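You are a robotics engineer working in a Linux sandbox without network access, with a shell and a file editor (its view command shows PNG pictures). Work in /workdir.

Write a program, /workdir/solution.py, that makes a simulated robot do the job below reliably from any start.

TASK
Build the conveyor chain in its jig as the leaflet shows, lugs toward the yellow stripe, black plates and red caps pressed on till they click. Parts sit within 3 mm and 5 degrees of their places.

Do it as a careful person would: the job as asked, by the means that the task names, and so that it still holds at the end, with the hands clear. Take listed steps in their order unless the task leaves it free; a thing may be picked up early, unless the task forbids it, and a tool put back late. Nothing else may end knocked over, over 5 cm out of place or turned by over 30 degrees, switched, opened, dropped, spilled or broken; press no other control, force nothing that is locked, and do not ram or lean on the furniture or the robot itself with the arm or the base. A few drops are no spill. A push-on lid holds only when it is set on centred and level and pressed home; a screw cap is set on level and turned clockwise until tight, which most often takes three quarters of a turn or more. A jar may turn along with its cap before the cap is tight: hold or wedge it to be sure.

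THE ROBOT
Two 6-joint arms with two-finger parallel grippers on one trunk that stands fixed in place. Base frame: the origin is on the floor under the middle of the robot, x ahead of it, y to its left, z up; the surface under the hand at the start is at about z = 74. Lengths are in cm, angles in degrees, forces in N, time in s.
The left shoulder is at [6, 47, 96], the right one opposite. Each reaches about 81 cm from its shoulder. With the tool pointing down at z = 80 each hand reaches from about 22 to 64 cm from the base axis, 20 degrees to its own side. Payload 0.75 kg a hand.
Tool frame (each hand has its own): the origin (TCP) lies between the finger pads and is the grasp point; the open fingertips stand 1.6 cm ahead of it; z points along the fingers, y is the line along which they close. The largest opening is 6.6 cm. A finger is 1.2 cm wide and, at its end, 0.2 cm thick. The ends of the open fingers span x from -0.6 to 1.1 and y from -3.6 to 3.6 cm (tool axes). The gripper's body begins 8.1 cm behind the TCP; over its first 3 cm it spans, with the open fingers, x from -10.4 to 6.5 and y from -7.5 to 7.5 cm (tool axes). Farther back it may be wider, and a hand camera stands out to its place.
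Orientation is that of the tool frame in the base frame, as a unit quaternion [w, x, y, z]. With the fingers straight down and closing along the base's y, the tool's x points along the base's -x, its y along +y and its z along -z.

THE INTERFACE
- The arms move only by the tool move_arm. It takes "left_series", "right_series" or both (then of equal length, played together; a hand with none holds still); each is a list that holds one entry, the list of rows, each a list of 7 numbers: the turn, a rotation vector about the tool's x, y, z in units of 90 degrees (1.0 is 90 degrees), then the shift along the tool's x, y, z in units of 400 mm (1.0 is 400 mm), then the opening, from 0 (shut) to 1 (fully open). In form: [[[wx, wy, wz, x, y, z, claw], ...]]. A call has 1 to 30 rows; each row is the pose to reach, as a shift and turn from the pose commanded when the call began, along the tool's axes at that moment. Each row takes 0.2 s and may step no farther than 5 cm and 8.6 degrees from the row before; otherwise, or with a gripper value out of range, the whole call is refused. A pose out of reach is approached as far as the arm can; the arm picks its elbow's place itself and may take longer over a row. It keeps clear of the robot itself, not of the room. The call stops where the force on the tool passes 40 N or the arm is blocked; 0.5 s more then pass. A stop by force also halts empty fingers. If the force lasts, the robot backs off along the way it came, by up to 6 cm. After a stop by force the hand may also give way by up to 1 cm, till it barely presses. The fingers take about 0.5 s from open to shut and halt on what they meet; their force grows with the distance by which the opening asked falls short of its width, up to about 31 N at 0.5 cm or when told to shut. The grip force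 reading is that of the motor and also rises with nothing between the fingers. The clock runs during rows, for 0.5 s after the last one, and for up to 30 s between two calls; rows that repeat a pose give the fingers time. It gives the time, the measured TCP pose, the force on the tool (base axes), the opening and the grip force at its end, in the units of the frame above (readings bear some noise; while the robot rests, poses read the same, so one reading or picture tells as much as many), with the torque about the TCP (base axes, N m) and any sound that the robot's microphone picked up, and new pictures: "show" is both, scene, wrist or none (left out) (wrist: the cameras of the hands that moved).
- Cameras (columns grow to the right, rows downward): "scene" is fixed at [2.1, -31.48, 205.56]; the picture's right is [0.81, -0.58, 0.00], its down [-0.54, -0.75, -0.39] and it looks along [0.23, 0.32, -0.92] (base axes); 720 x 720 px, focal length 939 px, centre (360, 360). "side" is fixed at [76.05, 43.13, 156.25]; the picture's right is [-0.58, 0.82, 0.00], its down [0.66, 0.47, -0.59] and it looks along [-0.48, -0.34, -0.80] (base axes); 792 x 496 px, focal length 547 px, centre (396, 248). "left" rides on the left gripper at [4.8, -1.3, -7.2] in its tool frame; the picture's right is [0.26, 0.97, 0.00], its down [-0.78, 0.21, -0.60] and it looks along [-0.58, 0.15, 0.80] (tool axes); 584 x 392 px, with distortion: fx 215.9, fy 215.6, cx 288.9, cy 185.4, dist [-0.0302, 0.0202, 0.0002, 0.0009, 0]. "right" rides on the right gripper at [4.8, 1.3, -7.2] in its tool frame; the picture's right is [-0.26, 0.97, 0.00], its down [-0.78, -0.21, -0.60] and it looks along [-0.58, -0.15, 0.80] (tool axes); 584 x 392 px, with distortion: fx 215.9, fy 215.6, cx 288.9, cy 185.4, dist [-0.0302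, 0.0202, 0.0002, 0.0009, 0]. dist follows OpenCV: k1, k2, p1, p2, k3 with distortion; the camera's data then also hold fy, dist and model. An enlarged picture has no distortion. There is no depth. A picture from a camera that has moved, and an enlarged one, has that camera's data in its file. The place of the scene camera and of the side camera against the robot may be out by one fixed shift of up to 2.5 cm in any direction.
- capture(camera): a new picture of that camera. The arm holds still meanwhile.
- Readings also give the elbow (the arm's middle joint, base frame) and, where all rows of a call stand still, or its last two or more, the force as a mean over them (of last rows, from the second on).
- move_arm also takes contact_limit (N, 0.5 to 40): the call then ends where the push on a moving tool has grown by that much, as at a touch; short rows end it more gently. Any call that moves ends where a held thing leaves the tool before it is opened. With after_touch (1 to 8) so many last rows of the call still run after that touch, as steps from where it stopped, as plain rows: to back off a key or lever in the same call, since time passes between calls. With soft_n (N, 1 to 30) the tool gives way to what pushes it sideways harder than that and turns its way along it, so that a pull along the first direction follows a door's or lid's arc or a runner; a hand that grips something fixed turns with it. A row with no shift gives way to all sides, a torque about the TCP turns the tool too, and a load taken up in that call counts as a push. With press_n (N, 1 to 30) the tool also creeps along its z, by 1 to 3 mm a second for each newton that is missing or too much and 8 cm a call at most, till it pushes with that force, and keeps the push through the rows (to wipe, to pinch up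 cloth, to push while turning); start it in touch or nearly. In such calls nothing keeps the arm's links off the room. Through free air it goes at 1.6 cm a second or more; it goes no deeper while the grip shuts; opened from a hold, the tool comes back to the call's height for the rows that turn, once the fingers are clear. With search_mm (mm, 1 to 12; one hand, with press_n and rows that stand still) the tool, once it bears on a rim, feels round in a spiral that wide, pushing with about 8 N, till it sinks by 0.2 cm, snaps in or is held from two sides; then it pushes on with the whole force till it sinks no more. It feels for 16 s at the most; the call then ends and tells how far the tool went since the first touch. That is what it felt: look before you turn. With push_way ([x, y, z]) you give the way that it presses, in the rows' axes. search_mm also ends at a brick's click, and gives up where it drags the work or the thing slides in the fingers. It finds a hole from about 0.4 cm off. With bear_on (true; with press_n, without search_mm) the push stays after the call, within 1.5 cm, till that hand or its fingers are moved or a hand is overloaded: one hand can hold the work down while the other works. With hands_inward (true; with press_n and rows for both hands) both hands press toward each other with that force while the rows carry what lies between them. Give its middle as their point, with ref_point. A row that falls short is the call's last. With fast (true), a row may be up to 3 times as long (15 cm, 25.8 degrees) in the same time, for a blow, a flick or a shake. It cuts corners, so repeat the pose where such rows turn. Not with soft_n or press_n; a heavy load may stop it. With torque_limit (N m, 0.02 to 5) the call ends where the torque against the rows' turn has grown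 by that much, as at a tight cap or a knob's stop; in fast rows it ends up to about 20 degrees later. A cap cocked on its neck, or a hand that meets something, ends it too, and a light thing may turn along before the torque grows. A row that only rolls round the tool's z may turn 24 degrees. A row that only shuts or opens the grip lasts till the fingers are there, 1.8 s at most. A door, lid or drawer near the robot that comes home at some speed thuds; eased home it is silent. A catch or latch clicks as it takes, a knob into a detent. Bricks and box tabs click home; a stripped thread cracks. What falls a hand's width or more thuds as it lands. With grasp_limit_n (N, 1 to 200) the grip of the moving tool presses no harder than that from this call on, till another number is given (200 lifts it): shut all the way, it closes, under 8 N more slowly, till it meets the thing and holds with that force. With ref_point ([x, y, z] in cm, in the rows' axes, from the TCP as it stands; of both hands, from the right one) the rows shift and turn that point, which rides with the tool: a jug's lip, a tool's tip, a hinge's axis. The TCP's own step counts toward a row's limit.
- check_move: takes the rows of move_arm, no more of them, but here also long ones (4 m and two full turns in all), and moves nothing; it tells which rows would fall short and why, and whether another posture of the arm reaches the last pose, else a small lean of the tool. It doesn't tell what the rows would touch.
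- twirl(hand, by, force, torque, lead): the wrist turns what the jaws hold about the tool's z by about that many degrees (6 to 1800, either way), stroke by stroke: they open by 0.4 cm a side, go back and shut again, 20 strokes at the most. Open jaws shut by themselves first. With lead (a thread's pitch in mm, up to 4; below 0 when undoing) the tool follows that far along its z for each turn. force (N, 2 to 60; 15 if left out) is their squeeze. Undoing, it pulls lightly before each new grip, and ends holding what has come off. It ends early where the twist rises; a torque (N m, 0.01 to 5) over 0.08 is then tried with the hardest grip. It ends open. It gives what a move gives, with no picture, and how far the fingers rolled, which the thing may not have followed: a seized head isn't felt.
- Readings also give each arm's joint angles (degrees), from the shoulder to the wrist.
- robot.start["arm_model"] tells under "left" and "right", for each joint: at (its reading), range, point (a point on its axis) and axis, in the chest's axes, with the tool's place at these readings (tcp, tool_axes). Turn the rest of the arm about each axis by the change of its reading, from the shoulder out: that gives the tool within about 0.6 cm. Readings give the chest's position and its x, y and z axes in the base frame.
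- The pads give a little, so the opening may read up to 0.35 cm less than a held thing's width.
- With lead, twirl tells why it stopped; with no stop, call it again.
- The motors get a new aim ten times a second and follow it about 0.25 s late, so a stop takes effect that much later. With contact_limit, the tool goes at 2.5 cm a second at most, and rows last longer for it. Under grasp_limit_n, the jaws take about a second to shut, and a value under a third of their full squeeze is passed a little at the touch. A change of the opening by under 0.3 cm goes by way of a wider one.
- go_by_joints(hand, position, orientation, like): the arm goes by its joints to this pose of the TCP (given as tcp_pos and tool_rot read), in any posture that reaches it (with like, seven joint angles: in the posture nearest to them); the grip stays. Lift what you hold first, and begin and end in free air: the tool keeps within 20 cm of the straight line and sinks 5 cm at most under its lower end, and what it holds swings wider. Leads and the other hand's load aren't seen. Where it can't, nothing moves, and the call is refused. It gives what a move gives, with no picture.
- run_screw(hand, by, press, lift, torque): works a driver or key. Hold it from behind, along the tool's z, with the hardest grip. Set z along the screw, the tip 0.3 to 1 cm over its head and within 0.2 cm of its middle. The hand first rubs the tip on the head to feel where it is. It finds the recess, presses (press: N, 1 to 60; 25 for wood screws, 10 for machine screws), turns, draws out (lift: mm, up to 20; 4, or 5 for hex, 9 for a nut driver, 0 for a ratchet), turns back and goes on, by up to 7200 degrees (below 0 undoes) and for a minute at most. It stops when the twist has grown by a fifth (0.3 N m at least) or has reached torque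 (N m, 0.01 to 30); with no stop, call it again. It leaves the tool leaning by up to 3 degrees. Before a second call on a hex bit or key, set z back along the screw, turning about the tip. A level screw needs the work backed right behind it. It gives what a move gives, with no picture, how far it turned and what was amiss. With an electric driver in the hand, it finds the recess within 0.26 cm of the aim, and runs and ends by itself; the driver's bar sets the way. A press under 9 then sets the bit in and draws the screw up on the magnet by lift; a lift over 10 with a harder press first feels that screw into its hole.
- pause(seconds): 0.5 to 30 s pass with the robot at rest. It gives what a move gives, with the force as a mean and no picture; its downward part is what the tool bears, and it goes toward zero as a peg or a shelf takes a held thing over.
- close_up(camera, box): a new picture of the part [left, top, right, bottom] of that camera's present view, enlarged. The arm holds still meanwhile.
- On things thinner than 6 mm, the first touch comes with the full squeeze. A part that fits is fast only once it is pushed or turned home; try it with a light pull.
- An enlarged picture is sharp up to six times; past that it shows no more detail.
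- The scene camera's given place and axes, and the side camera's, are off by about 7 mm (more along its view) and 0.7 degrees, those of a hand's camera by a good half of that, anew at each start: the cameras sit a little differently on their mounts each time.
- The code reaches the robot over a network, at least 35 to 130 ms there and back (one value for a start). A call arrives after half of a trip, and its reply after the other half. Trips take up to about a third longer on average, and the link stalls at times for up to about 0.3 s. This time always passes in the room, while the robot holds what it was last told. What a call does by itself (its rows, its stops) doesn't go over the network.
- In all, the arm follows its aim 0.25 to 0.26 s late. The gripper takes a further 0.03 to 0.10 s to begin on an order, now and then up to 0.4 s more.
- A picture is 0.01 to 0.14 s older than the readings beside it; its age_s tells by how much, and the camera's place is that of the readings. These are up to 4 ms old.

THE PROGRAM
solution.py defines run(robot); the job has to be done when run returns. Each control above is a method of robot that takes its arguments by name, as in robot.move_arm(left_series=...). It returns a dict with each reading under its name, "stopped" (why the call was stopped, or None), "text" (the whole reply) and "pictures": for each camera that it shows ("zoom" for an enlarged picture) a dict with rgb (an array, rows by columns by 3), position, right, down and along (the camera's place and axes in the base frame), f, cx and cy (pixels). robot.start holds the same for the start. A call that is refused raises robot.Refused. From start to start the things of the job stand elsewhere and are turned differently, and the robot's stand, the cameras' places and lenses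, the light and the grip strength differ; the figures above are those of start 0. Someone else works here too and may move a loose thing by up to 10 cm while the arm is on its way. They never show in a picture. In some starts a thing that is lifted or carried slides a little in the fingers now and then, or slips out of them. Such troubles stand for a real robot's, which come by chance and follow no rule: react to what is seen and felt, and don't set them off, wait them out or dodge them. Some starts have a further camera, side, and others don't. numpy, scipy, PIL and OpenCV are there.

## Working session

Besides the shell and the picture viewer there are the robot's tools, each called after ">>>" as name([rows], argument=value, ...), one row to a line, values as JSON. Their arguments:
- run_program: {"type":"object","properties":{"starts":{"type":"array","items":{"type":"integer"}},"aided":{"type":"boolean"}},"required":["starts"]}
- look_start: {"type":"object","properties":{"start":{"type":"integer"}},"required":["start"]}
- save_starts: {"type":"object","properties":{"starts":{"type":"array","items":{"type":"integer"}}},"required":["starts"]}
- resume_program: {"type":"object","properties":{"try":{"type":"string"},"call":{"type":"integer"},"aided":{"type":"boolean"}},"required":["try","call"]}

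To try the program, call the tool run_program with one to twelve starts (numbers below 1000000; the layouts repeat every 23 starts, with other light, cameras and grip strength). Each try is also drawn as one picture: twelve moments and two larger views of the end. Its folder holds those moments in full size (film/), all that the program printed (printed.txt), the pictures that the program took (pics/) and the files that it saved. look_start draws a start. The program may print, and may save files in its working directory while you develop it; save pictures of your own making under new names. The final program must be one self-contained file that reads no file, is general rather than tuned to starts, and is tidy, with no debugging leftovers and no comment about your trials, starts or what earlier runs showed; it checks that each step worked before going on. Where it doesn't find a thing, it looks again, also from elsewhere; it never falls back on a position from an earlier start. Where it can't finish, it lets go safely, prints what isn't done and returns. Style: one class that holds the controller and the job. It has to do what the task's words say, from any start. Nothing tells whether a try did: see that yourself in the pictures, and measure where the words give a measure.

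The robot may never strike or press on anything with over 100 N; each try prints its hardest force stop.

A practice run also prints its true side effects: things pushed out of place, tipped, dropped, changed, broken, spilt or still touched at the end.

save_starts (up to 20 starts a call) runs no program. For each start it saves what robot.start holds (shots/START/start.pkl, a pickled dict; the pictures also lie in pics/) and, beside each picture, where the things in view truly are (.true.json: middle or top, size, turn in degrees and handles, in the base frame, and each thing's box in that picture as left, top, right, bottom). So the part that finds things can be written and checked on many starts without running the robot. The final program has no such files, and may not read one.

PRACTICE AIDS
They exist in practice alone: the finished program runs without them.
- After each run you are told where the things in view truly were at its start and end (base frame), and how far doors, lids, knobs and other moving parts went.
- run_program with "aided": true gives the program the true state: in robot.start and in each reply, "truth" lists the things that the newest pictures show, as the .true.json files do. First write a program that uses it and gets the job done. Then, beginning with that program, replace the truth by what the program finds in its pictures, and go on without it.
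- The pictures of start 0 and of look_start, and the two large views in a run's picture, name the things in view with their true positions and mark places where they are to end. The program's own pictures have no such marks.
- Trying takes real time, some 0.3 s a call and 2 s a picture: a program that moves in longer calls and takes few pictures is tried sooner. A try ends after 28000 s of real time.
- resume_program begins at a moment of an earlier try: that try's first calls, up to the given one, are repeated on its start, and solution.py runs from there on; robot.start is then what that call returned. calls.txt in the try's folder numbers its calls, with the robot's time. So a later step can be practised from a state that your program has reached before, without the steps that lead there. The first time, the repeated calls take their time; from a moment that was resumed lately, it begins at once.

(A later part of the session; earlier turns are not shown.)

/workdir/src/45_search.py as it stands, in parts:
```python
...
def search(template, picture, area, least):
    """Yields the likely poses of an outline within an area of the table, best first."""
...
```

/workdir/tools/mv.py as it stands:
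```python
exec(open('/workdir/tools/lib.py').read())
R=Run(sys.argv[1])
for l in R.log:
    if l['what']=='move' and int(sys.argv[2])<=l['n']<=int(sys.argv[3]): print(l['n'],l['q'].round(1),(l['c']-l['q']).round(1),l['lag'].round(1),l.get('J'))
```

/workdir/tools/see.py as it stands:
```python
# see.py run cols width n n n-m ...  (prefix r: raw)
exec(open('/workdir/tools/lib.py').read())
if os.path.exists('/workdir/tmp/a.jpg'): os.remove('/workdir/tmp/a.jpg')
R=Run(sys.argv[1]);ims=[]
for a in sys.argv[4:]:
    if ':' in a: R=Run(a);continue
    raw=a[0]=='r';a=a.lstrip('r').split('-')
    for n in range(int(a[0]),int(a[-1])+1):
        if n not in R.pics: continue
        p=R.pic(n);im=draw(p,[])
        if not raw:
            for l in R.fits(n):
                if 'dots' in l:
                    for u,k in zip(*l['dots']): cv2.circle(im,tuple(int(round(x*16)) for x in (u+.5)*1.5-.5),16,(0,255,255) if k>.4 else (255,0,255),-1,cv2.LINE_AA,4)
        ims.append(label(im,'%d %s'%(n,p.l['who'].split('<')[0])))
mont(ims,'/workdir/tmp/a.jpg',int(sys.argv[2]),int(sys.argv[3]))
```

```bash
cd /workdir; cat > sm <<'EOF'
#!/usr/bin/env python3
# sm RUN[:start] [from] [to] : compact story of runs
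import sys,re,glob
a=sys.argv[1]; lo=int(sys.argv[2]) if len(sys.argv)>2 else 0; hi=int(sys.argv[3]) if len(sys.argv)>3 else 10**6
ds=['/workdir/runs/'+a.replace(':','_start')] if ':' in a else sorted(glob.glob('/workdir/runs/%s_*'%a),key=lambda d:int(d.split('start')[1]))
S={'pin link':'P','bush link':'B','roller':'R','black plate':'K','lug plate':'L','cap':'C'}
for d in ds:
    out=[];last=None
    for l in open(d+'/log.txt'):
        m=re.match(r'\[(\d+)\] (COUNTS|PLAN|TROUBLE|SEATED|REPLY|ENTRY|NOTE) (.*)',l)
        if not m or not lo<=int(m[1])<=hi: continue
        n,t,r=m.groups()
        for k,v in S.items(): r=r.replace('the '+k,v).replace(k,v)
        r=r.replace('the ','').replace('; commanded pose is now measured one','')
        if t=='COUNTS': out.append(r.replace(', ',''))
        elif t=='PLAN':
            q=re.match(r'(\w) \[(\d).*?\] (\w)\w+ cost (\S+)',r); s=q[1]+q[2]
            out.append(('| %s '%s if s!=last else '')+'%s%s'%(q[3],n)+('' if 'True' in r else '>')+('(%.0f)'%float(q[4]) if float(q[4])>6 else ''));last=s
        elif t=='TROUBLE': out.append('!%s:%s!'%(n,re.sub(r'(left|right) arm |stopped: stopped in row \d+ \(\w+ hand\): ','',r)[:34]))
        elif t=='NOTE': out.append('{%s %s}'%(n,r[:40]))
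        elif t=='SEATED':
            v=[float(x) for x in re.findall(r'-?\d+\.\d+',r)]
            out.append('ok' if max(map(abs,v[:3]))<.2 and v[4]<4 else 'seat(%.2f %.2f %.2f t%.0f)'%(*v[:3],v[4]))
        elif t=='ENTRY':
            k=int(re.search(r' (\d+) h=',r)[1])
            if k>1:
                if out[-1][0]=='e': out.pop()
                out.append('e%d'%k)
        elif 'heard' in r and "'snap'" not in r: out.append('%s:%s'%(n,re.search(r"'heard': '(.*?)'",r)[1]))
    print(d.split('/')[-1][4:]+':',' '.join(out))
EOF
chmod +x sm; ./sm 018
```

```text
start1: [2363242] | P1 l93 ok | P3 r120>(12) r141 ok | B0 l173 ok | B2 l204 e3 ok | B4 l246 e5 !278:B has slid in fingers! l285 !307:jig was not made out! !311:force on tool passed its limit at ! !315:force on tool passed its limit at ! !319:force on tool passed its limit at ! l325 !332:fingers did not get down around B! l333 !351:jig was not made out! l357 !371:jig was not made out!
start2: [2265242] | P1 l105 ok | P3 l141 ok | B0 l183 ok | B2 l219 !225:B was lost from sight! l226 l233 ok
start3: [2363242] | P1 l92 ok | P3 r116 ok | B0 l145 ok | B2 l175 ok | B4 l202 e3 ok | R0 l248 ok | R1 l276 ok | R2 l305 ok | R3 l335 !341:R was lost from sight! l342 l349 seat(-0.34 -0.19 0.01 t18) l385 r390 e10 !432:R did not go on! l438 e10 !481:R did not go on! l488 e10 !541:R did not go on! l548 e10 !600:R did not go on! l607 e10 !675:R did not go on!
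start4: [2363242] | P1 l97 ok | P3 r121 ok | B0 l148 ok | B2 l185 ok | B4 l218 ok | R0 l250 e3 ok | R1 l285 e3 ok | R2 l323 e2 ok | R3 r356 ok | R4 r389 seat(0.50 -0.42 -0.07 t24) r420 r425 e10 !466:R did not go on! r473 e10 !518:R did not go on! r525 e10 !570:R did not go on! r577 e10 !621:R did not go on! r627 e10 !671:R did not go on! r678 e10 !721:R did not go on!
start5: [2363242] | P1 l97 ok | P3 l122 ok | B0 l156 ok | B2 l183 !196:held thing left tool! l205 ok | B4 l233 !238:B was lost from sight! l239 l246 ok | R0 l277 ok | R1 l310 l344 seat(0.10 -0.08 1.57 t0) l392 e6 l448 e10 !496:R did not go on! l503 e10 !544:R did not go on! l551 e10 !595:R did not go on! l602 e10 !645:R did not go on! l652 e6 !701:R has slid in fingers!
start6: [2363242] | P1 l88 ok | P3 l115 l118 ok | B0 l148 !159:B has slid in fingers! seat(-32.84 -6.78 -1.98 t0) l163 ok | B2 l195 ok | B4 l227 !238:fingers missed B! l239 l247 ok | R0 l286 ok | R1 l319 e2 ok | R2 l369 ok | R3 r413 e2 ok | R4 r449 ok | R5 l482>(12) r502 ok | K0 l537 ok | K2 l584 ok | K4 l614 ok | L1 r644>(6) l663 ok | L3 r694>(8) r698>(8) l713 ok | C1 l741 ok | C2 l766 e10 seat(0.14 -0.15 -0.05 t6) l825 834:pop seat(0.05 -0.63 0.08 t31) l858 r863> l883 l920 !940:jig was not made out! l946 e10 !991:C did not go on! l997 e10 !1044:C did not go on! l1050 e10 !1095:C did not go on!
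start7: [2363242] | P1 l105 ok | P3 r130>(13) r147 ok | B0 l172 ok | B2 l200 ok | B4 l228 l232 seat(-0.27 0.02 0.12 t0) | R0 l263 l274 l276 seat(-0.16 -0.31 0.12 t0) l311 seat(-0.12 -0.29 0.12 t0) l342 ok | R1 l374 l376 ok | R2 l405 l410 l416 l419 ok | R3 l450 l452 ok | R4 r482 ok | R5 r512 ok | K0 l539 l545(7) ok | K2 l572 l577(16) l579 ok | K4 l608(16) l610(10) l612(8) l615(14) ok
start8: [2265242] | P1 l111 ok | P3 r138 ok | B0 l175 ok | B2 l205 ok
```

```bash
cd /workdir && ./lg 018:3 374 390 'miss' | cut -c1-150; ./lg 018:4 417 422 'miss' | cut -c1-150;  ./lg 018:5 338 344 'miss' | cut -c1-150; python3 tools/see.py 018:3 3 520 380 385 r385 018:4 420 r420 018:5 341
```

```text
[374] fit roller watch_held<watch_seat<enter s=0.69 n=97 (49.02 3.54 79.24 y111.2 t0.1) <0.1 0.1 -0.0 | -0.00 -0.00 -0.01>
[374] fit jig locate<watch_seat<enter s=0.75 n=505 (48.97 6.03 75.97 y-89.0 t0.0) <-0.0 -0.0 -0.0 | -0.03 0.03 -0.03>
[374] ENTRY roller [3] 3.7 0 h=3.27 <-0.1 0.0 0.3 | -0.06 0.01 2.87> 
[375] l land<enter<insert 9 (48.87 3.89 79.82 y111.0 t16.1) lag [ 0.1 0.2 0.5 -0.5 -0.3 0.3] F [0.8, -0.4, 2.4] w 2.7
[376] fit roller watch_held<watch_seat<enter s=0.75 n=97 (48.94 3.49 77.97 y110.8 t0.2) <0.1 -0.1 0.0 | 0.01 0.00 0.02>
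[376] fit jig locate<watch_seat<enter s=0.73 n=492 (49.00 5.98 76.02 y-89.0 t0.0) <-0.0 0.0 0.0 | 0.00 -0.02 0.02>
[376] ENTRY roller [3] 2.4 0 h=1.95 <0.2 -0.2 -0.2 | -0.06 -0.10 1.55> 
[377] l land<enter<insert 9 (48.95 3.90 79.41 y111.1 t16.1) lag [ 0.1 0.2 0.7 -0.8 -0.6 0.5] F [1.1, -1.7, 2.5] w 2.7
[378] fit roller watch_held<watch_seat<enter s=0.69 n=97 (49.03 3.53 77.56 y110.8 t0.4) <0.0 -0.0 0.0 | 0.00 0.00 0.01>
[378] fit jig locate<watch_seat<enter s=0.74 n=487 (49.00 6.01 76.01 y-89.0 t0.0) <0.0 -0.0 0.0 | -0.00 0.01 0.01>
[378] ENTRY roller [3] 1.9 0 h=1.55 <0.4 0.1 -0.2 | -0.06 -0.01 1.15> 
[379] l move<press_home<insert 3 (48.94 3.90 78.29 y110.8 t16.5) lag [-0.1 0.4 0.7 -0.1 -0. 0.2] F [2.5, -3.0, 2.7] w 2.7
[380] fit roller watch_held<watch_seat<press_home s=0.57 n=100 (48.99 3.53 76.44 y110.7 t1.2) <0.2 -0.5 0.0 | -0.01 0.00 0.00>
[380] fit roller watch_held<watch_seat<press_home s=0.56 n=98 (49.01 3.55 76.41 y110.8 t3.2) <2.0 -2.5 -0.0 | 0.08 0.09 -0.04>
[380] fit roller watch_held<watch_seat<press_home s=0.57 n=97 (49.01 3.56 76.42 y110.8 t3.5) <0.2 -0.2 0.0 | 0.00 0.00 0.01>
[380] fit roller watch_held<watch_seat<press_home s=0.53 n=89 (48.89 3.71 76.33 y110.7 t9.0) <-0.1 -1.6 -0.3 | 0.03 0.10 -0.10>
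[380] fit roller watch_held<watch_seat<press_home s=0.53 n=89 (48.89 3.71 76.32 y110.7 t8.8) <-0.2 -0.2 -0.0 | -0.01 0.00 -0.00>
[380] fit roller watch_held<watch_seat<press_home s=0.55 n=99 (48.99 3.52 76.42 y111.0 t2.6) <9.0 1.0 0.3 | 0.07 0.12 -0.10>
[380] fit roller watch_held<watch_seat<press_home s=0.55 n=98 (49.00 3.53 76.43 y111.1 t2.5) <0.7 0.1 0.0 | 0.01 0.01 0.01>
[380] fit roller watch_held<watch_seat<press_home s=0.59 n=97 (48.81 3.87 76.58 y110.6 t19.1) <-2.5 2.9 1.3 | -0.02 -0.03 0.13>
[380] fit roller watch_held<watch_seat<press_home s=0.60 n=94 (48.82 3.86 76.58 y110.6 t18.9) <-0.3 0.1 0.1 | 0.01 -0.00 0.00>
[380] fit roller watch_held<watch_seat<press_home s=0.48 n=118 (49.02 3.25 76.59 y111.1 t19.5) <1.3 -1.7 0.7 | 0.04 -0.01 0.00>
[380] fit roller watch_held<watch_seat<press_home s=0.47 n=118 (49.02 3.25 76.59 y111.1 t19.5) <0.1 -0.1 0.1 | 0.00 -0.00 0.01>
[380] fit roller watch_held<watch_seat<press_home s=0.54 n=101 (48.72 3.95 76.45 y110.5 t25.2) <-10.3 -0.9 1.9 | 0.04 -0.11 -0.07>
[380] fit roller watch_held<watch_seat<press_home s=0.56 n=102 (48.71 3.94 76.45 y110.5 t24.8) <-0.6 0.2 0.2 | -0.00 -0.01 -0.00>
[380] fit roller watch_held<watch_seat<press_home s=0.48 n=101 (49.02 3.21 76.32 y110.9 t32.1) <2.9 0.4 0.4 | -0.10 0.07 -0.41>
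[380] fit roller watch_held<watch_seat<press_home s=0.47 n=100 (49.02 3.21 76.29 y110.9 t31.7) <0.4 -0.1 0.1 | -0.01 0.01 -0.03>
[380] fit jig locate<watch_seat<press_home s=0.67 n=495 (48.96 6.02 75.99 y-89.0 t0.0) <0.0 -0.0 0.0 | -0.04 0.02 -0.01>
[380] PUSH 2 h=0.59 
[381] l move<press_home<insert 1 (48.98 3.88 78.22 y111.0 t16.7) lag [-0.2 -1.1 0.7 -0.2 -0.1 0.2] F [8.3, -7.7, -0.5] w 2.7
[382] l set_opening<let_go<insert 1 (48.80 4.02 77.98 y111.0 t16.4) lag [-0.2 -1.1 0.3 0. -0.2 -0. ] F [6.3, -5.9, -1.8] w 3.6
[383] l move<insert<advance 3 (48.75 4.10 81.43 y110.9 t16.3) lag [-0.2 -1.7 -0.1 0.1 -0.1 -0.5] F [-0.1, -1.1, -3.1] w 3.6
[384] l set_opening<check_seat<insert 1 (48.85 4.12 81.59 y111.5 t16.2) lag [-0.1 -1.6 0. -0.4 -0.2 0.4] F [0.4, -0.4, -4.2] w 6.6
[385] fit roller sight<check_seat<insert s=0.50 n=110 (48.85 3.80 76.41 y110.9 t18.3) <-0.4 -0.1 0.0 | -0.13 0.02 -0.09>
[385] fit roller sight<check_seat<insert s=0.49 n=111 (48.84 3.80 76.43 y110.8 t18.7) <-0.3 -0.1 0.0 | -0.04 0.01 -0.09>
[385] fit roller sight<check_seat<insert s=0.49 n=111 (48.84 3.79 76.41 y110.8 t18.4) <-0.3 -0.1 0.0 | 0.00 -0.01 -0.01>
[385] SEATED roller [3] (-0.34 -0.19 0.01 y-160.1 t18.3) 
[385] PLAN roller [3] left cost 2.9 (48.85 3.80 76.41 y110.9 t18.3) tool (48.65 3.87 78.49 y-49.7 t14.2) w 2.86 1.6 True (49.04 3.46 76.40 y-89.0 t0.0
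[386] l swing<travel<approach 23 (48.63 3.92 86.66 y-46.0 t14.4) lag [-0.2 -0.3 0.1 -0. -0.3 0.3] F [-4.2, 3.9, -0.6] w 6.6
[387] l swing<travel<approach 1 (48.67 3.96 85.42 y-49.3 t14.2) lag [-0.1 0. 0.8 -0.2 -0.5 0.2] F [1.0, 0.1, 2.3] w 6.6
[388] fit roller sight<approach<advance s=0.28 n=128 (48.89 3.75 76.50 y110.9 t18.2) <-0.1 0.0 0.0 | 0.05 -0.05 0.09>
[388] fit roller sight<approach<advance s=0.28 n=130 (48.90 3.73 76.48 y110.8 t17.7) <-0.2 -0.0 0.0 | -0.00 0.07 0.01>
[388] fit roller sight<approach<advance s=0.28 n=130 (48.90 3.73 76.47 y110.8 t17.5) <-0.1 -0.0 0.0 | 0.00 -0.00 -0.00>
[389] l swing<travel<scan 8 (39.49 8.58 106.16 y0.5 t12.2) lag [-0.2 -1.2 0.4 -0.4 0.1 -0.4] F [4.9, -6.3, 3.2] w 6.6
[390] PLAN roller [3] right cost 1.9 (41.93 -18.06 74.00 y-0.0 t0.0) tool (41.47 -17.67 75.97 y-40.0 t24.0) w 2.86 1.6 True (49.04 3.46 76.40 y-89.0 t
[417] r set_opening<let_go<insert 1 (46.65 -4.62 78.57 y-109.1 t16.2) lag [ 0.1 -0.6 0.2 0.4 -0.2 -0.3] F [2.9, 1.1, 0.4] w 3.6
[418] r move<insert<advance 3 (46.54 -4.63 81.98 y-108.8 t15.9) lag [ 0.1 -1.9 0.1 -0.1 -0.2 0.3] F [0.4, 0.6, -3.3] w 3.6
[419] r set_opening<check_seat<insert 1 (46.57 -4.61 82.12 y-108.8 t15.9) lag [ 0.1 -1.9 0.3 -0. -0.5 0.2] F [-0.6, -0.4, -3.0] w 6.6
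[420] fit roller sight<check_seat<insert s=0.48 n=131 (46.39 -4.79 76.33 y-108.3 t23.6) <0.5 -0.1 -0.1 | -0.03 0.03 -0.16>
[420] fit roller sight<check_seat<insert s=0.42 n=131 (46.41 -4.72 76.46 y-108.4 t23.0) <0.6 -0.0 -0.1 | -0.02 -0.06 0.00>
[420] fit roller sight<check_seat<insert s=0.37 n=111 (46.40 -4.71 76.50 y-108.4 t22.8) <0.3 0.2 -0.1 | -0.01 0.01 0.03>
[420] SEATED roller [4] (0.50 -0.42 -0.07 y-19.3 t23.6) 
[420] PLAN roller [4] right cost 3.1 (46.39 -4.79 76.33 y-108.3 t23.6) tool (46.31 -4.72 78.42 y51.5 t9.0) w 2.86 1.6 True (46.79 -4.29 76.40 y-89.0 t
[421] r swing<travel<approach 23 (46.51 -4.82 86.38 y47.3 t8.8) lag [ 0.2 -0.6 1. 0.1 -0.8 -0.3] F [-5.3, -5.3, -0.1] w 6.6
[422] r swing<travel<approach 1 (46.56 -4.82 85.39 y51.0 t9.0) lag [ 0.2 -0.2 1.3 -0. -0.8 -0.3] F [1.4, 0.7, 1.4] w 6.6
[338] l move<press_home<insert 1 (41.45 19.61 78.57 y72.6 t9.0) lag [-0. -0. 0. -0.4 -0.2 0.4] F [2.5, -1.8, -0.6] w 2.73
[339] l set_opening<let_go<insert 1 (41.47 19.59 78.56 y72.5 t9.1) lag [-0. -0. 0. -0.3 -0.1 0.3] F [-0.6, 0.4, 0.2] w 3.63
[340] l move<insert<advance 3 (41.29 19.69 82.24 y72.4 t9.2) lag [-0. -0.1 -1.4 -0.1 0.5 0. ] F [-0.8, 0.1, -3.8] w 3.63
[341] l set_opening<check_seat<insert 1 (41.38 19.58 82.36 y72.2 t9.1) lag [ 0.1 -0.1 -1.1 -0.2 0.3 0. ] F [1.8, -0.8, -3.2] w 6.6
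[342] fit roller sight<check_seat<insert s=0.41 n=131 (41.35 19.85 76.63 y72.7 t27.2) <-0.3 0.3 0.1 | -0.08 -0.17 0.58>
[342] fit roller sight<check_seat<insert s=0.44 n=131 (41.29 19.90 76.57 y77.6 t27.3) <-0.2 0.2 0.1 | -0.01 -0.13 0.52>
[342] fit roller sight<check_seat<insert s=0.45 n=130 (41.28 19.89 76.58 y77.6 t27.0) <-0.2 0.2 0.1 | -0.00 -0.01 0.00>
[343] l swing<travel<scan 11 (36.29 20.15 106.55 y-0.1 t0.9) lag [ 0.3 -0.1 -1.1 -0.3 0.4 0.7] F [0.5, -0.3, -3.1] w 6.6
[344] PLAN roller [1] left cost 0.6 (30.35 0.71 74.00 y-0.0 t0.0) tool (30.35 0.71 75.90 y80.0 t0.0) w 2.86 1.6 True (41.32 19.28 76.40 y-87.4 t0.0)
```

View /workdir/tmp/a.jpg

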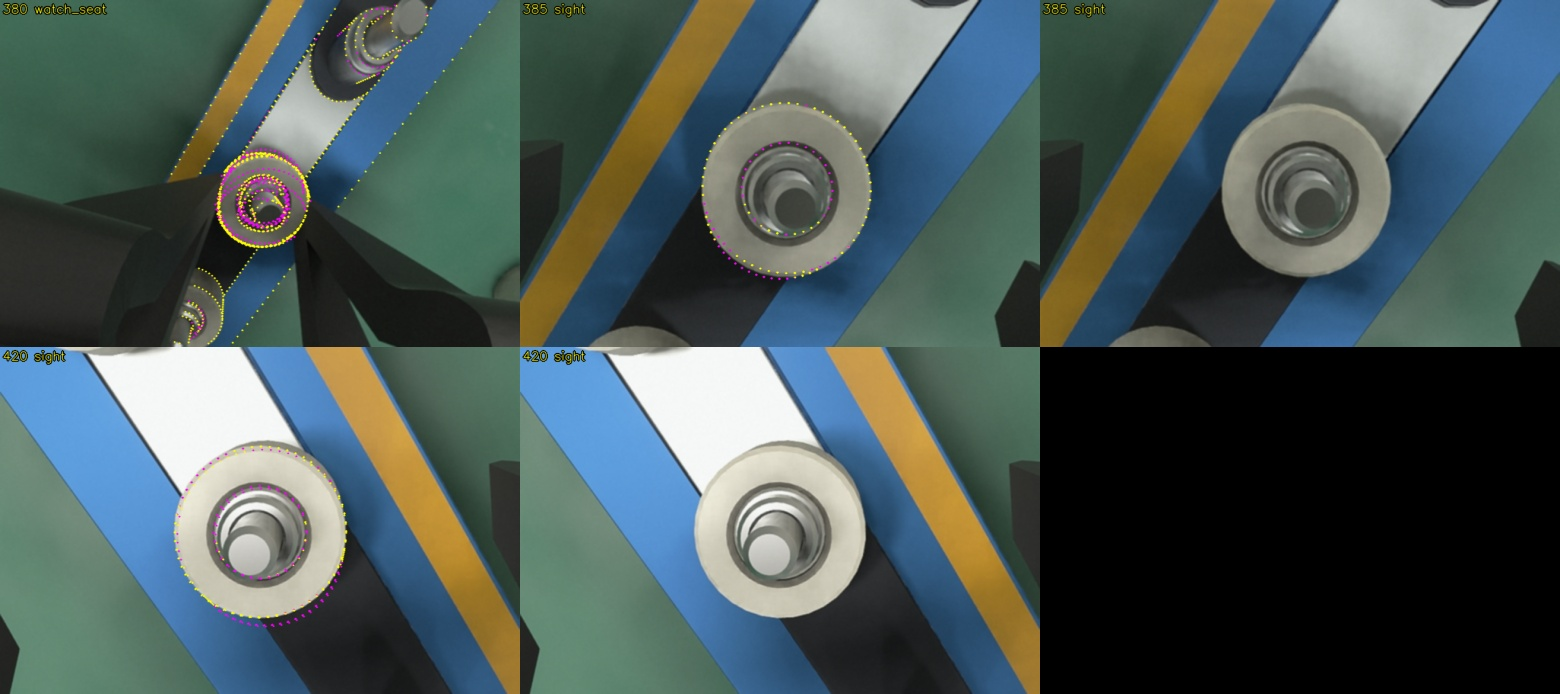

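```bash
cd /workdir && ./lg 018:1 256 312 'miss|fit' | sed 's/lag \[[^]]*\]//' | cut -c1-130; python3 tools/see.py 018:1 3 520 260 r266 r276 r278 r304 r307
```

```text
[257] l swing<travel<insert 23 (46.10 -1.27 85.96 y-28.9 t21.1)  F [-6.0, 8.2, -1.1] w 1.4
[258] l swing<travel<insert 2 (46.81 -2.26 83.33 y-36.8 t23.5)  F [0.8, -2.5, 0.6] w 1.4
[261] l land<settle<line_up 7 (46.65 -2.41 81.64 y-39.2 t27.6)  F [2.0, -2.9, 2.3] w 1.4
[262] l land<settle<line_up 7 (46.62 -2.26 82.09 y-39.1 t27.8)  F [-0.1, -0.7, 0.9] w 1.4
[263] l land<settle<line_up 7 (46.66 -2.44 82.13 y-39.2 t27.8)  F [0.7, -1.7, 1.2] w 1.4
[265] l land<enter<insert 10 (46.61 -2.45 81.20 y-39.9 t29.5)  F [1.2, -2.5, 1.5] w 1.4
[266] ENTRY bush link [4, 5] 3.7 0 h=3.09 <-0.5 0.3 0.4 | -0.00 0.01 3.08> 
[267] l land<enter<insert 9 (46.71 -2.52 80.53 y-40.2 t30.5)  F [-5.2, 4.9, 10.8] w 1.4
[268] ENTRY bush link [4, 5] 2.0 0 h=2.48 <-1.2 0.5 1.3 | 0.06 0.09 2.45> 
[269] l land<enter<insert 10 (46.69 -2.53 80.36 y-41.8 t32.1)  F [-6.2, 5.3, 12.4] w 1.4
[270] ENTRY bush link [4, 5] 2.0 1 h=2.33 <-0.9 0.7 1.0 | 0.04 0.04 2.29> 
[271] l land<enter<insert 10 (46.70 -2.53 80.17 y-42.5 t33.6)  F [-6.2, 6.5, 14.5] w 1.4
[272] ENTRY bush link [4, 5] 2.0 2 h=2.19 <-1.1 0.8 0.9 | 0.01 -0.03 2.16> 
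[273] l land<enter<insert 10 (46.61 -2.43 80.00 y-43.1 t35.4)  F [-3.7, 3.4, 11.4] w 1.4
[274] ENTRY bush link [4, 5] 2.0 3 h=2.02 <-1.0 0.9 0.9 | -0.03 -0.05 1.98> 
[275] l land<enter<insert 10 (46.65 -2.41 79.87 y-44.1 t37.2)  F [-2.8, 1.7, 9.5] w 1.4
[276] ENTRY bush link [4, 5] 2.0 4 h=1.93 <-1.4 0.7 0.2 | -0.04 -0.09 1.90> 
[277] l land<enter<insert 10 (46.62 -2.40 79.80 y-44.6 t38.7)  F [-3.4, 2.1, 8.8] w 1.4
[278] ENTRY bush link [4, 5] 2.0 5 h=1.83 <-1.5 0.4 0.5 | -0.04 -0.09 1.81> 
[278] TROUBLE the bush link has slid in the fingers
[279] l free<recover<fill 6 (45.56 -2.19 82.28 y-44.7 t35.8)  F [-0.3, -5.0, -8.1] w 1.4
[280] l swing<travel<set_down 17 (32.63 19.22 78.80 y43.8 t40.4)  F [-1.0, 2.6, 1.8] w 1.4
[282] l land<settle<set_down 6 (32.75 19.52 76.86 y43.0 t39.3)  F [0.5, -1.5, 1.8] w 1.4
[283] l land<settle<set_down 6 (32.03 19.03 76.67 y41.1 t39.7)  F [-0.6, 0.3, 2.7] w 1.4
[284] l land<set_down<recover 9 (32.08 19.06 76.51 y42.2 t40.1)  F [-4.1, 0.7, 21.3] w 1.4
[285] l set_opening<let_go<set_down 1 (32.16 19.05 76.47 y42.6 t39.8)  F [-4.0, 2.2, 20.4] w 2.72
[285] PLAN bush link [4, 5] left cost 3.5 (35.00 19.67 74.00 y180.0 t0.0) tool (32.10 19.24 76.27 y50.0 t24.0) w 1.48 1.6 True (47
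[286] l swing<travel<approach 7 (32.74 19.62 83.87 y51.4 t24.4)  F [0.7, -0.9, 1.5] w 2.8
[287] l set_opening<approach<advance 1 (32.74 19.65 83.69 y50.9 t24.5)  F [1.3, -1.4, 1.4] w 6.58
[289] l land<settle<pick 7 (33.40 19.31 79.36 y47.7 t24.2)  F [0.9, -1.4, 1.4] w 6.58
[290] l land<settle<pick 6 (32.72 19.03 78.75 y47.0 t24.0)  F [1.7, -2.3, 1.2] w 6.58
[292] l land<settle<pick 7 (32.71 18.95 78.93 y47.1 t24.2)  F [0.8, -1.0, 1.5] w 3.08
[293] l land<settle<pick 7 (32.61 19.02 78.86 y47.0 t24.1)  F [1.4, -1.4, 2.0] w 3.08
[294] l land<pick<advance 9 (32.69 19.07 76.56 y47.0 t23.9)  F [-0.5, -1.1, 1.8] w 3.08
[295] l set_opening<pick<advance 1 (32.71 19.11 76.56 y46.7 t23.9)  F [-1.0, 0.8, 5.5] w 1.4
[296] l move<pick<advance 2 (32.80 18.91 79.28 y46.9 t23.8)  F [2.2, -3.4, -4.2] w 1.4
[298] l swing<travel<insert 14 (47.37 -1.99 84.34 y-31.9 t24.1)  F [-2.1, 3.1, 1.0] w 1.4
[301] l land<settle<line_up 7 (47.47 -2.03 82.57 y-33.4 t27.6)  F [-3.5, 3.7, 0.8] w 1.4
[302] l land<settle<line_up 7 (47.11 -2.56 82.44 y-33.5 t27.8)  F [-0.6, -2.2, 1.3] w 1.4
[303] l land<settle<line_up 7 (46.73 -2.62 82.13 y-33.5 t27.2)  F [-0.3, -0.2, 0.0] w 1.4
[305] l land<enter<insert 9 (46.79 -2.56 81.32 y-34.1 t27.8)  F [0.3, -1.7, 1.8] w 1.4
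[307] TROUBLE the jig was not made out
[308] l free<recover<fill 6 (46.25 -1.97 84.57 y-34.5 t25.5)  F [0.8, -0.8, -4.4] w 1.4
[309] l swing<travel<set_down 15 (32.97 19.18 80.24 y54.5 t29.3)  F [-5.0, 4.3, 22.2] w 1.4
[311] REPLY stopped in row 4 (left hand): the force on the tool passed its limit at 51 N (the readings are from after the stop); t
[311] l land<settle<set_down 7 (33.20 18.94 80.25 y55.8 t28.5)  F [-0.1, 0.3, 0.0] w 1.4
[311] TROUBLE the left arm stopped: stopped in row 4 (left hand): the force on the tool passed its limit at 51 N (the readings are
[312] REPLY None {'stops so far': '1, the hardest at 51 N'}
[312] l free<recover<fill 6 (32.91 19.31 85.38 y54.7 t28.8)  F [0.0, 0.5, -4.0] w 1.4
```

View /workdir/tmp/a.jpg

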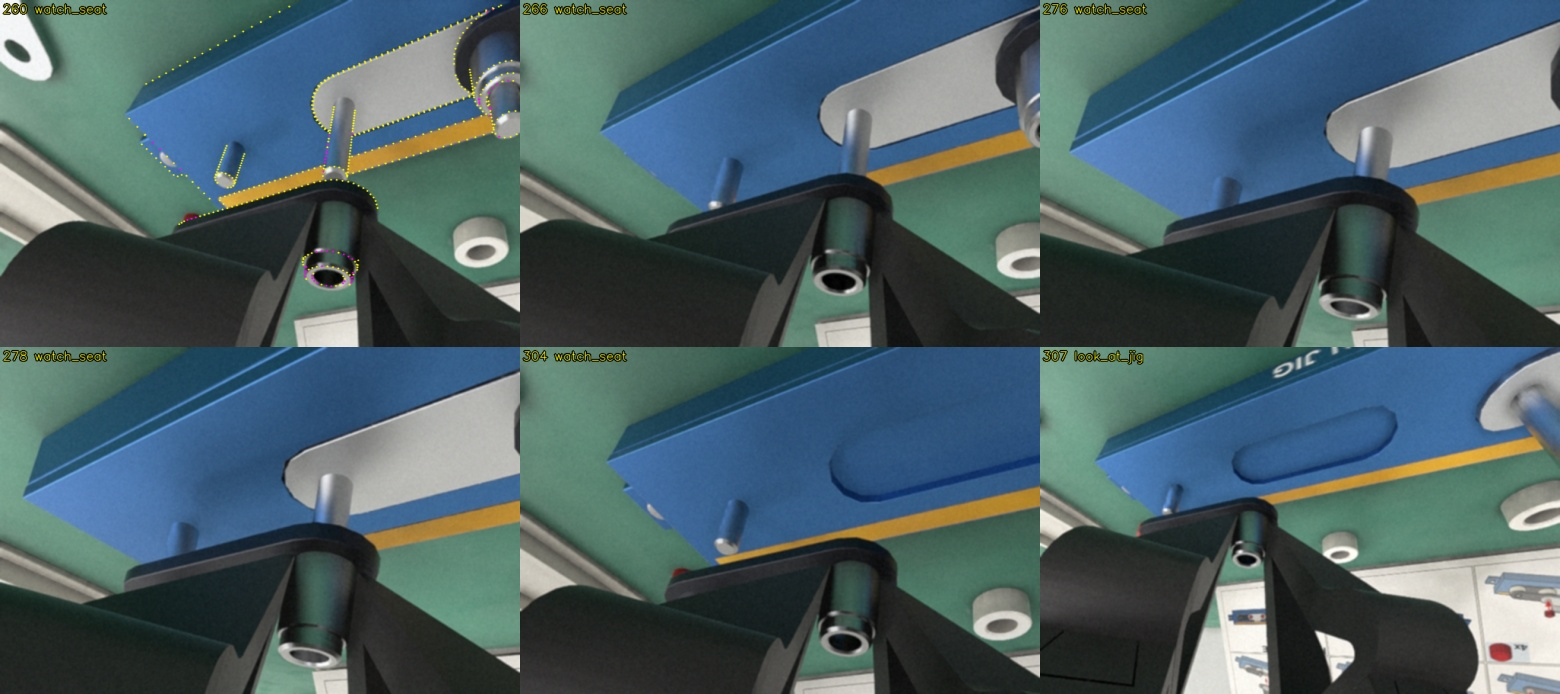

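```bash
cd /workdir && ./lg 018:6 776 858 'miss|fit' | grep -E 'ENTRY|PUSH|REPLY|enter|SEAT' | sed 's/lag \[[^]]*\]//' | cut -c1-100 | head -42; grep -h 'ENTRY bush link.* 2.0 ' runs/018_start[2-8]/log.txt | cut -c1-90; python3 tools/see.py 018:6 3 520 785 r785 r805 r825 r858 r895
```

```text
[793] l land<enter<insert 9 (46.34 11.70 81.46 y-173.6 t26.0)  F [-0.4, -1.5, 9.5] w 1.4
[794] ENTRY cap [2] 3.7 0 h=3.62 <0.4 0.2 -0.2 | -0.09 0.24 0.82> 
[795] l land<enter<insert 10 (46.09 11.63 81.33 y-173.4 t25.8)  F [0.2, 0.4, 3.7] w 1.4
[796] ENTRY cap [2] 3.7 1 h=3.51 <0.0 0.1 -0.1 | -0.02 0.01 0.71> 
[797] l land<enter<insert 10 (46.42 11.78 81.42 y-173.1 t26.3)  F [-0.4, 0.4, 8.9] w 1.4
[798] ENTRY cap [2] 3.7 2 h=3.60 <0.6 0.0 0.2 | -0.19 0.30 0.80> 
[799] l land<enter<insert 10 (46.28 11.84 81.46 y-173.3 t26.2)  F [-1.4, 1.0, 7.0] w 1.4
[800] ENTRY cap [2] 3.7 3 h=3.63 <0.2 0.1 0.2 | -0.27 0.20 0.83> 
[801] l land<enter<insert 10 (46.19 11.74 81.51 y-173.5 t26.2)  F [-1.2, -0.9, 9.7] w 1.4
[802] ENTRY cap [2] 3.7 4 h=3.69 <0.8 0.2 0.1 | -0.16 0.05 0.89> 
[803] l land<enter<insert 9 (46.04 11.67 81.31 y-174.0 t26.1)  F [-0.1, 0.4, 3.0] w 1.4
[804] ENTRY cap [2] 3.7 5 h=3.50 <-0.3 0.4 -0.5 | -0.06 0.05 0.70> 
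[805] l land<enter<insert 10 (46.32 11.66 81.33 y-173.6 t26.2)  F [0.9, -2.6, 6.4] w 1.4
[806] ENTRY cap [2] 3.7 6 h=3.51 <0.1 0.3 -0.1 | -0.06 0.22 0.71> 
[807] l land<enter<insert 10 (46.37 11.92 81.48 y-173.1 t26.3)  F [-0.7, -0.2, 11.1] w 1.4
[808] ENTRY cap [2] 3.7 7 h=3.68 <0.9 0.3 0.5 | -0.36 0.20 0.88> 
[809] l land<enter<insert 10 (46.09 11.81 81.51 y-173.4 t26.5)  F [-1.0, 0.4, 11.4] w 1.4
[810] ENTRY cap [2] 3.7 8 h=3.70 <0.9 -0.1 -0.0 | -0.23 0.01 0.90> 
[811] l land<enter<insert 9 (46.17 11.74 81.49 y-173.7 t26.5)  F [-1.3, -0.3, 12.3] w 1.4
[812] ENTRY cap [2] 3.7 9 h=3.68 <1.0 0.3 0.1 | -0.18 0.05 0.88> 
[813] l land<enter<insert 9 (46.04 11.56 81.07 y-173.8 t26.0)  F [-0.7, 0.3, 2.2] w 1.4
[814] ENTRY cap [2] 3.7 10 h=3.22 <-0.7 0.2 -0.4 | 0.05 0.07 0.42> 
[816] PUSH 5 h=2.85 
[818] PUSH 9 h=2.82 
[819] REPLY None {'heard': 'snap'}
[820] PUSH 13 h=2.75 click
[825] SEATED cap [2] (0.14 -0.15 -0.05 y-77.3 t5.6) click
[834] REPLY None {'heard': 'pop'}
[848] l land<enter<insert 9 (47.27 11.84 81.38 y167.4 t2.4)  F [0.3, 0.2, 10.3] w 1.4
[849] ENTRY cap [2] 3.7 0 h=3.58 <-1.4 -0.2 -0.1 | -0.07 0.22 0.78> 
[850] l land<enter<insert 10 (46.95 11.80 80.97 y167.4 t3.5)  F [2.0, -2.0, 1.3] w 1.4
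[851] ENTRY cap [2] 3.7 1 h=3.12 <-0.9 -0.2 -0.0 | -0.01 -0.04 0.32> 
[852] REPLY None {'heard': 'snap'}
[853] PUSH 5 h=3.02 click
[858] SEATED cap [2] (0.05 -0.63 0.08 y-96.1 t31.2) click
[210] ENTRY bush link [0, 1] 2.0 0 h=1.85 <0.1 -0.1 -0.1 | 0.02 0.02 1.85> 
[212] ENTRY bush link [0, 1] 2.0 1 h=1.55 <0.2 -0.2 0.1 | 0.03 0.01 1.54> 
[168] ENTRY bush link [0, 1] 2.0 0 h=1.60 <-0.0 -0.5 -0.2 | 0.05 -0.07 1.57> 
[233] ENTRY bush link [4, 5] 2.0 0 h=2.00 <0.1 -0.2 -0.1 | -0.00 -0.01 2.00> 
[235] ENTRY bush link [4, 5] 2.0 1 h=1.83 <0.4 -0.2 0.2 | -0.02 -0.05 1.82> 
[237] ENTRY bush link [4, 5] 2.0 2 h=1.81 <0.3 -0.4 0.3 | -0.01 -0.04 1.79> 
[239] ENTRY bush link [4, 5] 2.0 3 h=1.59 <0.4 -0.7 0.4 | -0.01 -0.03 1.56> 
[178] ENTRY bush link [0, 1] 2.0 0 h=1.46 <-1.8 -0.4 0.5 | 0.07 -0.05 1.44> 
[241] ENTRY bush link [4, 5] 2.0 0 h=1.85 <-0.9 -0.3 -1.0 | 0.05 0.06 1.84> 
[243] ENTRY bush link [4, 5] 2.0 1 h=1.63 <-2.3 -0.7 -1.7 | 0.02 0.03 1.60> 
[176] ENTRY bush link [0, 1] 2.0 0 h=1.56 <0.2 -0.2 0.0 | 0.02 0.01 1.55> 
[270] ENTRY bush link [4, 5] 2.0 0 h=1.70 <-0.2 -0.6 0.5 | -0.01 -0.05 1.67> 
[188] ENTRY bush link [0, 1] 2.0 0 h=1.79 <-0.5 0.3 -0.3 | 0.05 0.05 1.78> 
[279] ENTRY bush link [4, 5] 2.0 0 h=1.72 <0.0 -0.4 -0.3 | 0.03 0.00 1.70> 
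[193] ENTRY bush link [0, 1] 2.0 0 h=1.56 <0.1 -0.2 -0.0 | 0.01 -0.01 1.55> 
[254] ENTRY bush link [4, 5] 2.0 0 h=1.83 <-2.3 -1.3 0.5 | 0.04 -0.12 1.77> 
[256] ENTRY bush link [4, 5] 2.0 1 h=1.56 <-0.1 -0.8 -0.1 | 0.07 -0.06 1.52> 
[198] ENTRY bush link [0, 1] 2.0 0 h=1.43 <0.9 -0.1 0.1 | 0.02 0.01 1.42> 
```

View /workdir/tmp/a.jpg

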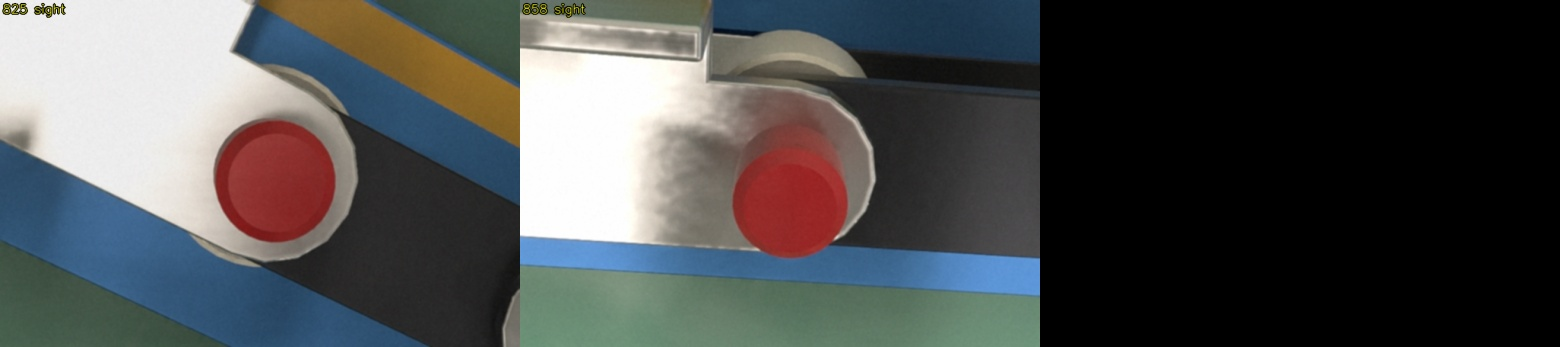

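```bash
cd /workdir && ./lg 018:6 778 800 'fit cap|ENTRY' | sed 's/land<settle<//; s/locate<watch_seat<//' | cut -c1-125; python3 tools/mv.py 018:6 781 797 | cut -c1-170
```

```text
[778] l swing<travel<insert 23 (40.52 1.69 85.97 y-68.0 t15.8) lag [-0.1 -2.4 1.2 -0.1 -0.7 0.2] F [5.4, -7.4, -2.3] w 1.4
[779] l swing<travel<insert 16 (46.37 11.92 83.00 y-173.0 t24.8) lag [-0.2 -0.2 0.8 0. -0.5 -0.4] F [0.8, -1.0, 1.3] w 1.4
[780] fit jig locate<look_at_jig<insert s=0.76 n=1040 (47.08 9.45 75.97 y-92.3 t0.4) <0.4 0.2 0.3 | 0.08 0.12 -0.03>
[781] fit jig insert s=0.73 n=911 (46.99 9.34 75.99 y-92.6 t0.1) <-0.0 0.1 0.0 | -0.01 0.01 -0.01>
[782] l line_up 6 (46.41 11.96 81.50 y-173.1 t25.0) lag [-0.1 -0.5 1.2 -0.3 -0.9 -0.1] F [0.0, -0.6, 3.1] w 1.4
[782] miss <-0.5 -0.4 -0.2 | -0.20 -0.22 0.38> elbow 69
[783] l line_up 7 (46.18 11.83 81.76 y-173.4 t25.1) lag [-0.1 -0.3 0.8 -0.2 -0.6 -0.4] F [0.3, -1.0, 1.2] w 1.4
[783] miss <-0.1 -0.2 0.3 | 0.03 -0.10 0.11> elbow 70
[784] l line_up 7 (46.10 11.78 81.58 y-173.0 t25.1) lag [-0.1 -0.6 0.8 -0.2 -0.6 -0. ] F [-1.8, 2.0, 1.1] w 1.4
[784] miss <-0.1 -0.2 -0.1 | 0.12 -0.04 0.29> elbow 70
[785] l line_up 7 (46.31 11.68 81.94 y-173.0 t25.2) lag [-0.1 -0.7 1.2 -0.1 -0.9 -0.3] F [-1.0, 0.8, 2.1] w 1.4
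[785] miss <-0.0 -0.0 -0.1 | -0.10 0.06 -0.07> elbow 70
[786] fit jig line_up s=0.74 n=778 (46.98 9.37 76.01 y-92.6 t0.1) <0.0 0.1 0.1 | -0.02 0.04 0.01>
[787] l line_up 7 (46.21 11.70 82.09 y-173.0 t25.7) lag [-0. -0.4 1. -0.4 -0.7 0.2] F [-0.3, -1.1, 2.3] w 1.4
[787] miss <0.1 0.3 -0.0 | 0.00 0.04 -0.15> elbow 70
[788] fit jig line_up s=0.73 n=797 (47.01 9.35 76.00 y-92.6 t0.0) <0.0 -0.0 0.0 | 0.01 0.01 -0.00>
[789] l line_up 7 (46.24 11.81 81.95 y-173.4 t25.5) lag [-0.1 -0.5 1.1 -0.4 -0.9 -0.2] F [-0.2, -0.7, 2.7] w 1.4
[789] miss <-0.2 -0.0 0.1 | -0.03 -0.07 -0.01> elbow 70
[790] fit jig line_up s=0.73 n=796 (47.01 9.29 75.99 y-92.6 t0.0) <-0.0 0.0 0.0 | 0.01 -0.04 -0.01>
[791] l line_up 7 (46.18 11.72 81.85 y-173.0 t25.4) lag [-0.2 -0.4 0.7 -0.2 -0.3 -0. ] F [0.2, -1.2, 1.3] w 1.4
[791] miss <0.5 -0.1 -0.0 | 0.03 0.03 0.10> elbow 70
[792] fit jig line_up s=0.74 n=775 (47.01 9.37 76.01 y-92.6 t0.0) <0.0 0.0 0.0 | 0.01 0.03 0.01>
[793] l land<enter<insert 9 (46.34 11.70 81.46 y-173.6 t26.0) lag [-0. -0.2 1.2 -0.6 -1. -0.3] F [-0.4, -1.5, 9.5] w 1.4
[793] miss <-0.4 0.4 0.2 | -0.13 0.04 -0.41> elbow 70
[794] fit jig enter s=0.75 n=722 (46.98 9.35 75.99 y-92.6 t0.1) <0.0 0.1 -0.0 | -0.02 0.01 -0.01>
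[795] l land<enter<insert 10 (46.09 11.63 81.33 y-173.4 t25.8) lag [ 0. -0.3 1.1 -0.2 -0.9 -0.3] F [0.2, 0.4, 3.7] w 1.4
[795] miss <-0.2 0.1 0.0 | 0.11 0.11 -0.27> elbow 70
[796] fit jig enter s=0.74 n=763 (47.00 9.33 75.99 y-92.6 t0.0) <0.0 -0.0 0.0 | 0.00 -0.00 -0.01>
[797] l land<enter<insert 10 (46.42 11.78 81.42 y-173.1 t26.3) lag [-0.1 -0.1 0.8 -0.8 -0.5 0.3] F [-0.4, 0.4, 8.9] w 1.4
[797] miss <0.1 0.6 -0.2 | -0.13 -0.04 -0.36> elbow 70
[798] fit jig enter s=0.75 n=708 (47.00 9.35 76.02 y-92.6 t0.2) <0.0 0.2 -0.0 | -0.00 0.02 0.02>
[799] l land<enter<insert 10 (46.28 11.84 81.46 y-173.3 t26.2) lag [-0.1 -0.2 1.1 -0.5 -0.8 0. ] F [-1.4, 1.0, 7.0] w 1.4
[799] miss <-0.1 0.4 -0.1 | -0.07 -0.03 -0.40> elbow 70
[800] fit jig enter s=0.76 n=728 (47.02 9.34 75.98 y-92.6 t0.1) <-0.0 -0.1 0.0 | 0.02 0.01 -0.02>
782 [-47.7  51.8  69.5  29.7  53.9 103.2] [-0.1 -0.5  1.2 -0.3 -0.9 -0.1] [ 0.  -0.8  0.4 -0.2 -0.3  0. ] [  47.8   40.5   80.7  -29.9   53.9 -103.1]
783 [-47.9  51.   70.3  29.8  53.2 103.1] [-0.1 -0.3  0.8 -0.2 -0.6 -0.4] [-0.2 -1.3  0.8 -0.  -0.6 -0.3] [  47.9   39.8   81.7  -29.9   53.1 -103. ]
784 [-48.1  51.3  70.2  29.9  53.3 102.5] [-0.1 -0.6  0.8 -0.2 -0.6 -0. ] [-0.3 -1.2  0.5  0.1 -0.4 -0.6] [  48.    40.1   81.5  -29.9   53.2 -102.6]
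785 [-48.   51.2  69.6  29.8  53.7 102.9] [-0.1 -0.7  1.2 -0.1 -0.9 -0.3] [-0.3 -1.4  0.4  0.  -0.3 -0.4] [  48.    40.    81.   -29.9   53.6 -102.9]
787 [-48.2  50.8  70.2  30.4  53.5 102.3] [-0.  -0.4  1.  -0.4 -0.7  0.2] [-0.3 -1.5  0.8  0.2 -0.6 -0.5] [  48.2   39.6   81.5  -30.4   53.5 -102.3]
789 [-48.1  51.   70.   30.3  53.9 102.7] [-0.1 -0.5  1.1 -0.4 -0.9 -0.2] [-0.2 -1.4  0.6 -0.1 -0.5 -0.2] [  48.1   39.7   81.4  -30.3   53.7 -102.8]
791 [-48.1  51.   70.3  30.1  53.2 102.4] [-0.2 -0.4  0.7 -0.2 -0.3 -0. ] [-0.3 -1.4  0.7 -0.1 -0.6 -0.4] [  48.2   39.8   81.5  -30.3   53.2 -102.3]
793 [-48.3  51.9  69.7  31.3  53.5 101.9] [-0.  -0.2  1.2 -0.6 -1.  -0.3] [-0.3 -1.3  0.4  0.1 -0.1 -0.3] [  48.3   40.6   81.   -31.3   53.4 -101.9]
795 [-48.5  51.9  69.9  30.9  53.6 101.8] [ 0.  -0.3  1.1 -0.2 -0.9 -0.3] [-0.4 -1.4  0.6  0.1 -0.1 -0.6] [  48.4   40.6   81.2  -31.1   53.5 -101.8]
797 [-48.2  51.8  69.9  31.6  53.2 101.3] [-0.1 -0.1  0.8 -0.8 -0.5  0.3] [-0.3 -1.4  0.6  0.1 -0.2 -0.5] [  48.2   40.6   81.1  -31.6   53.4 -101.3]
```

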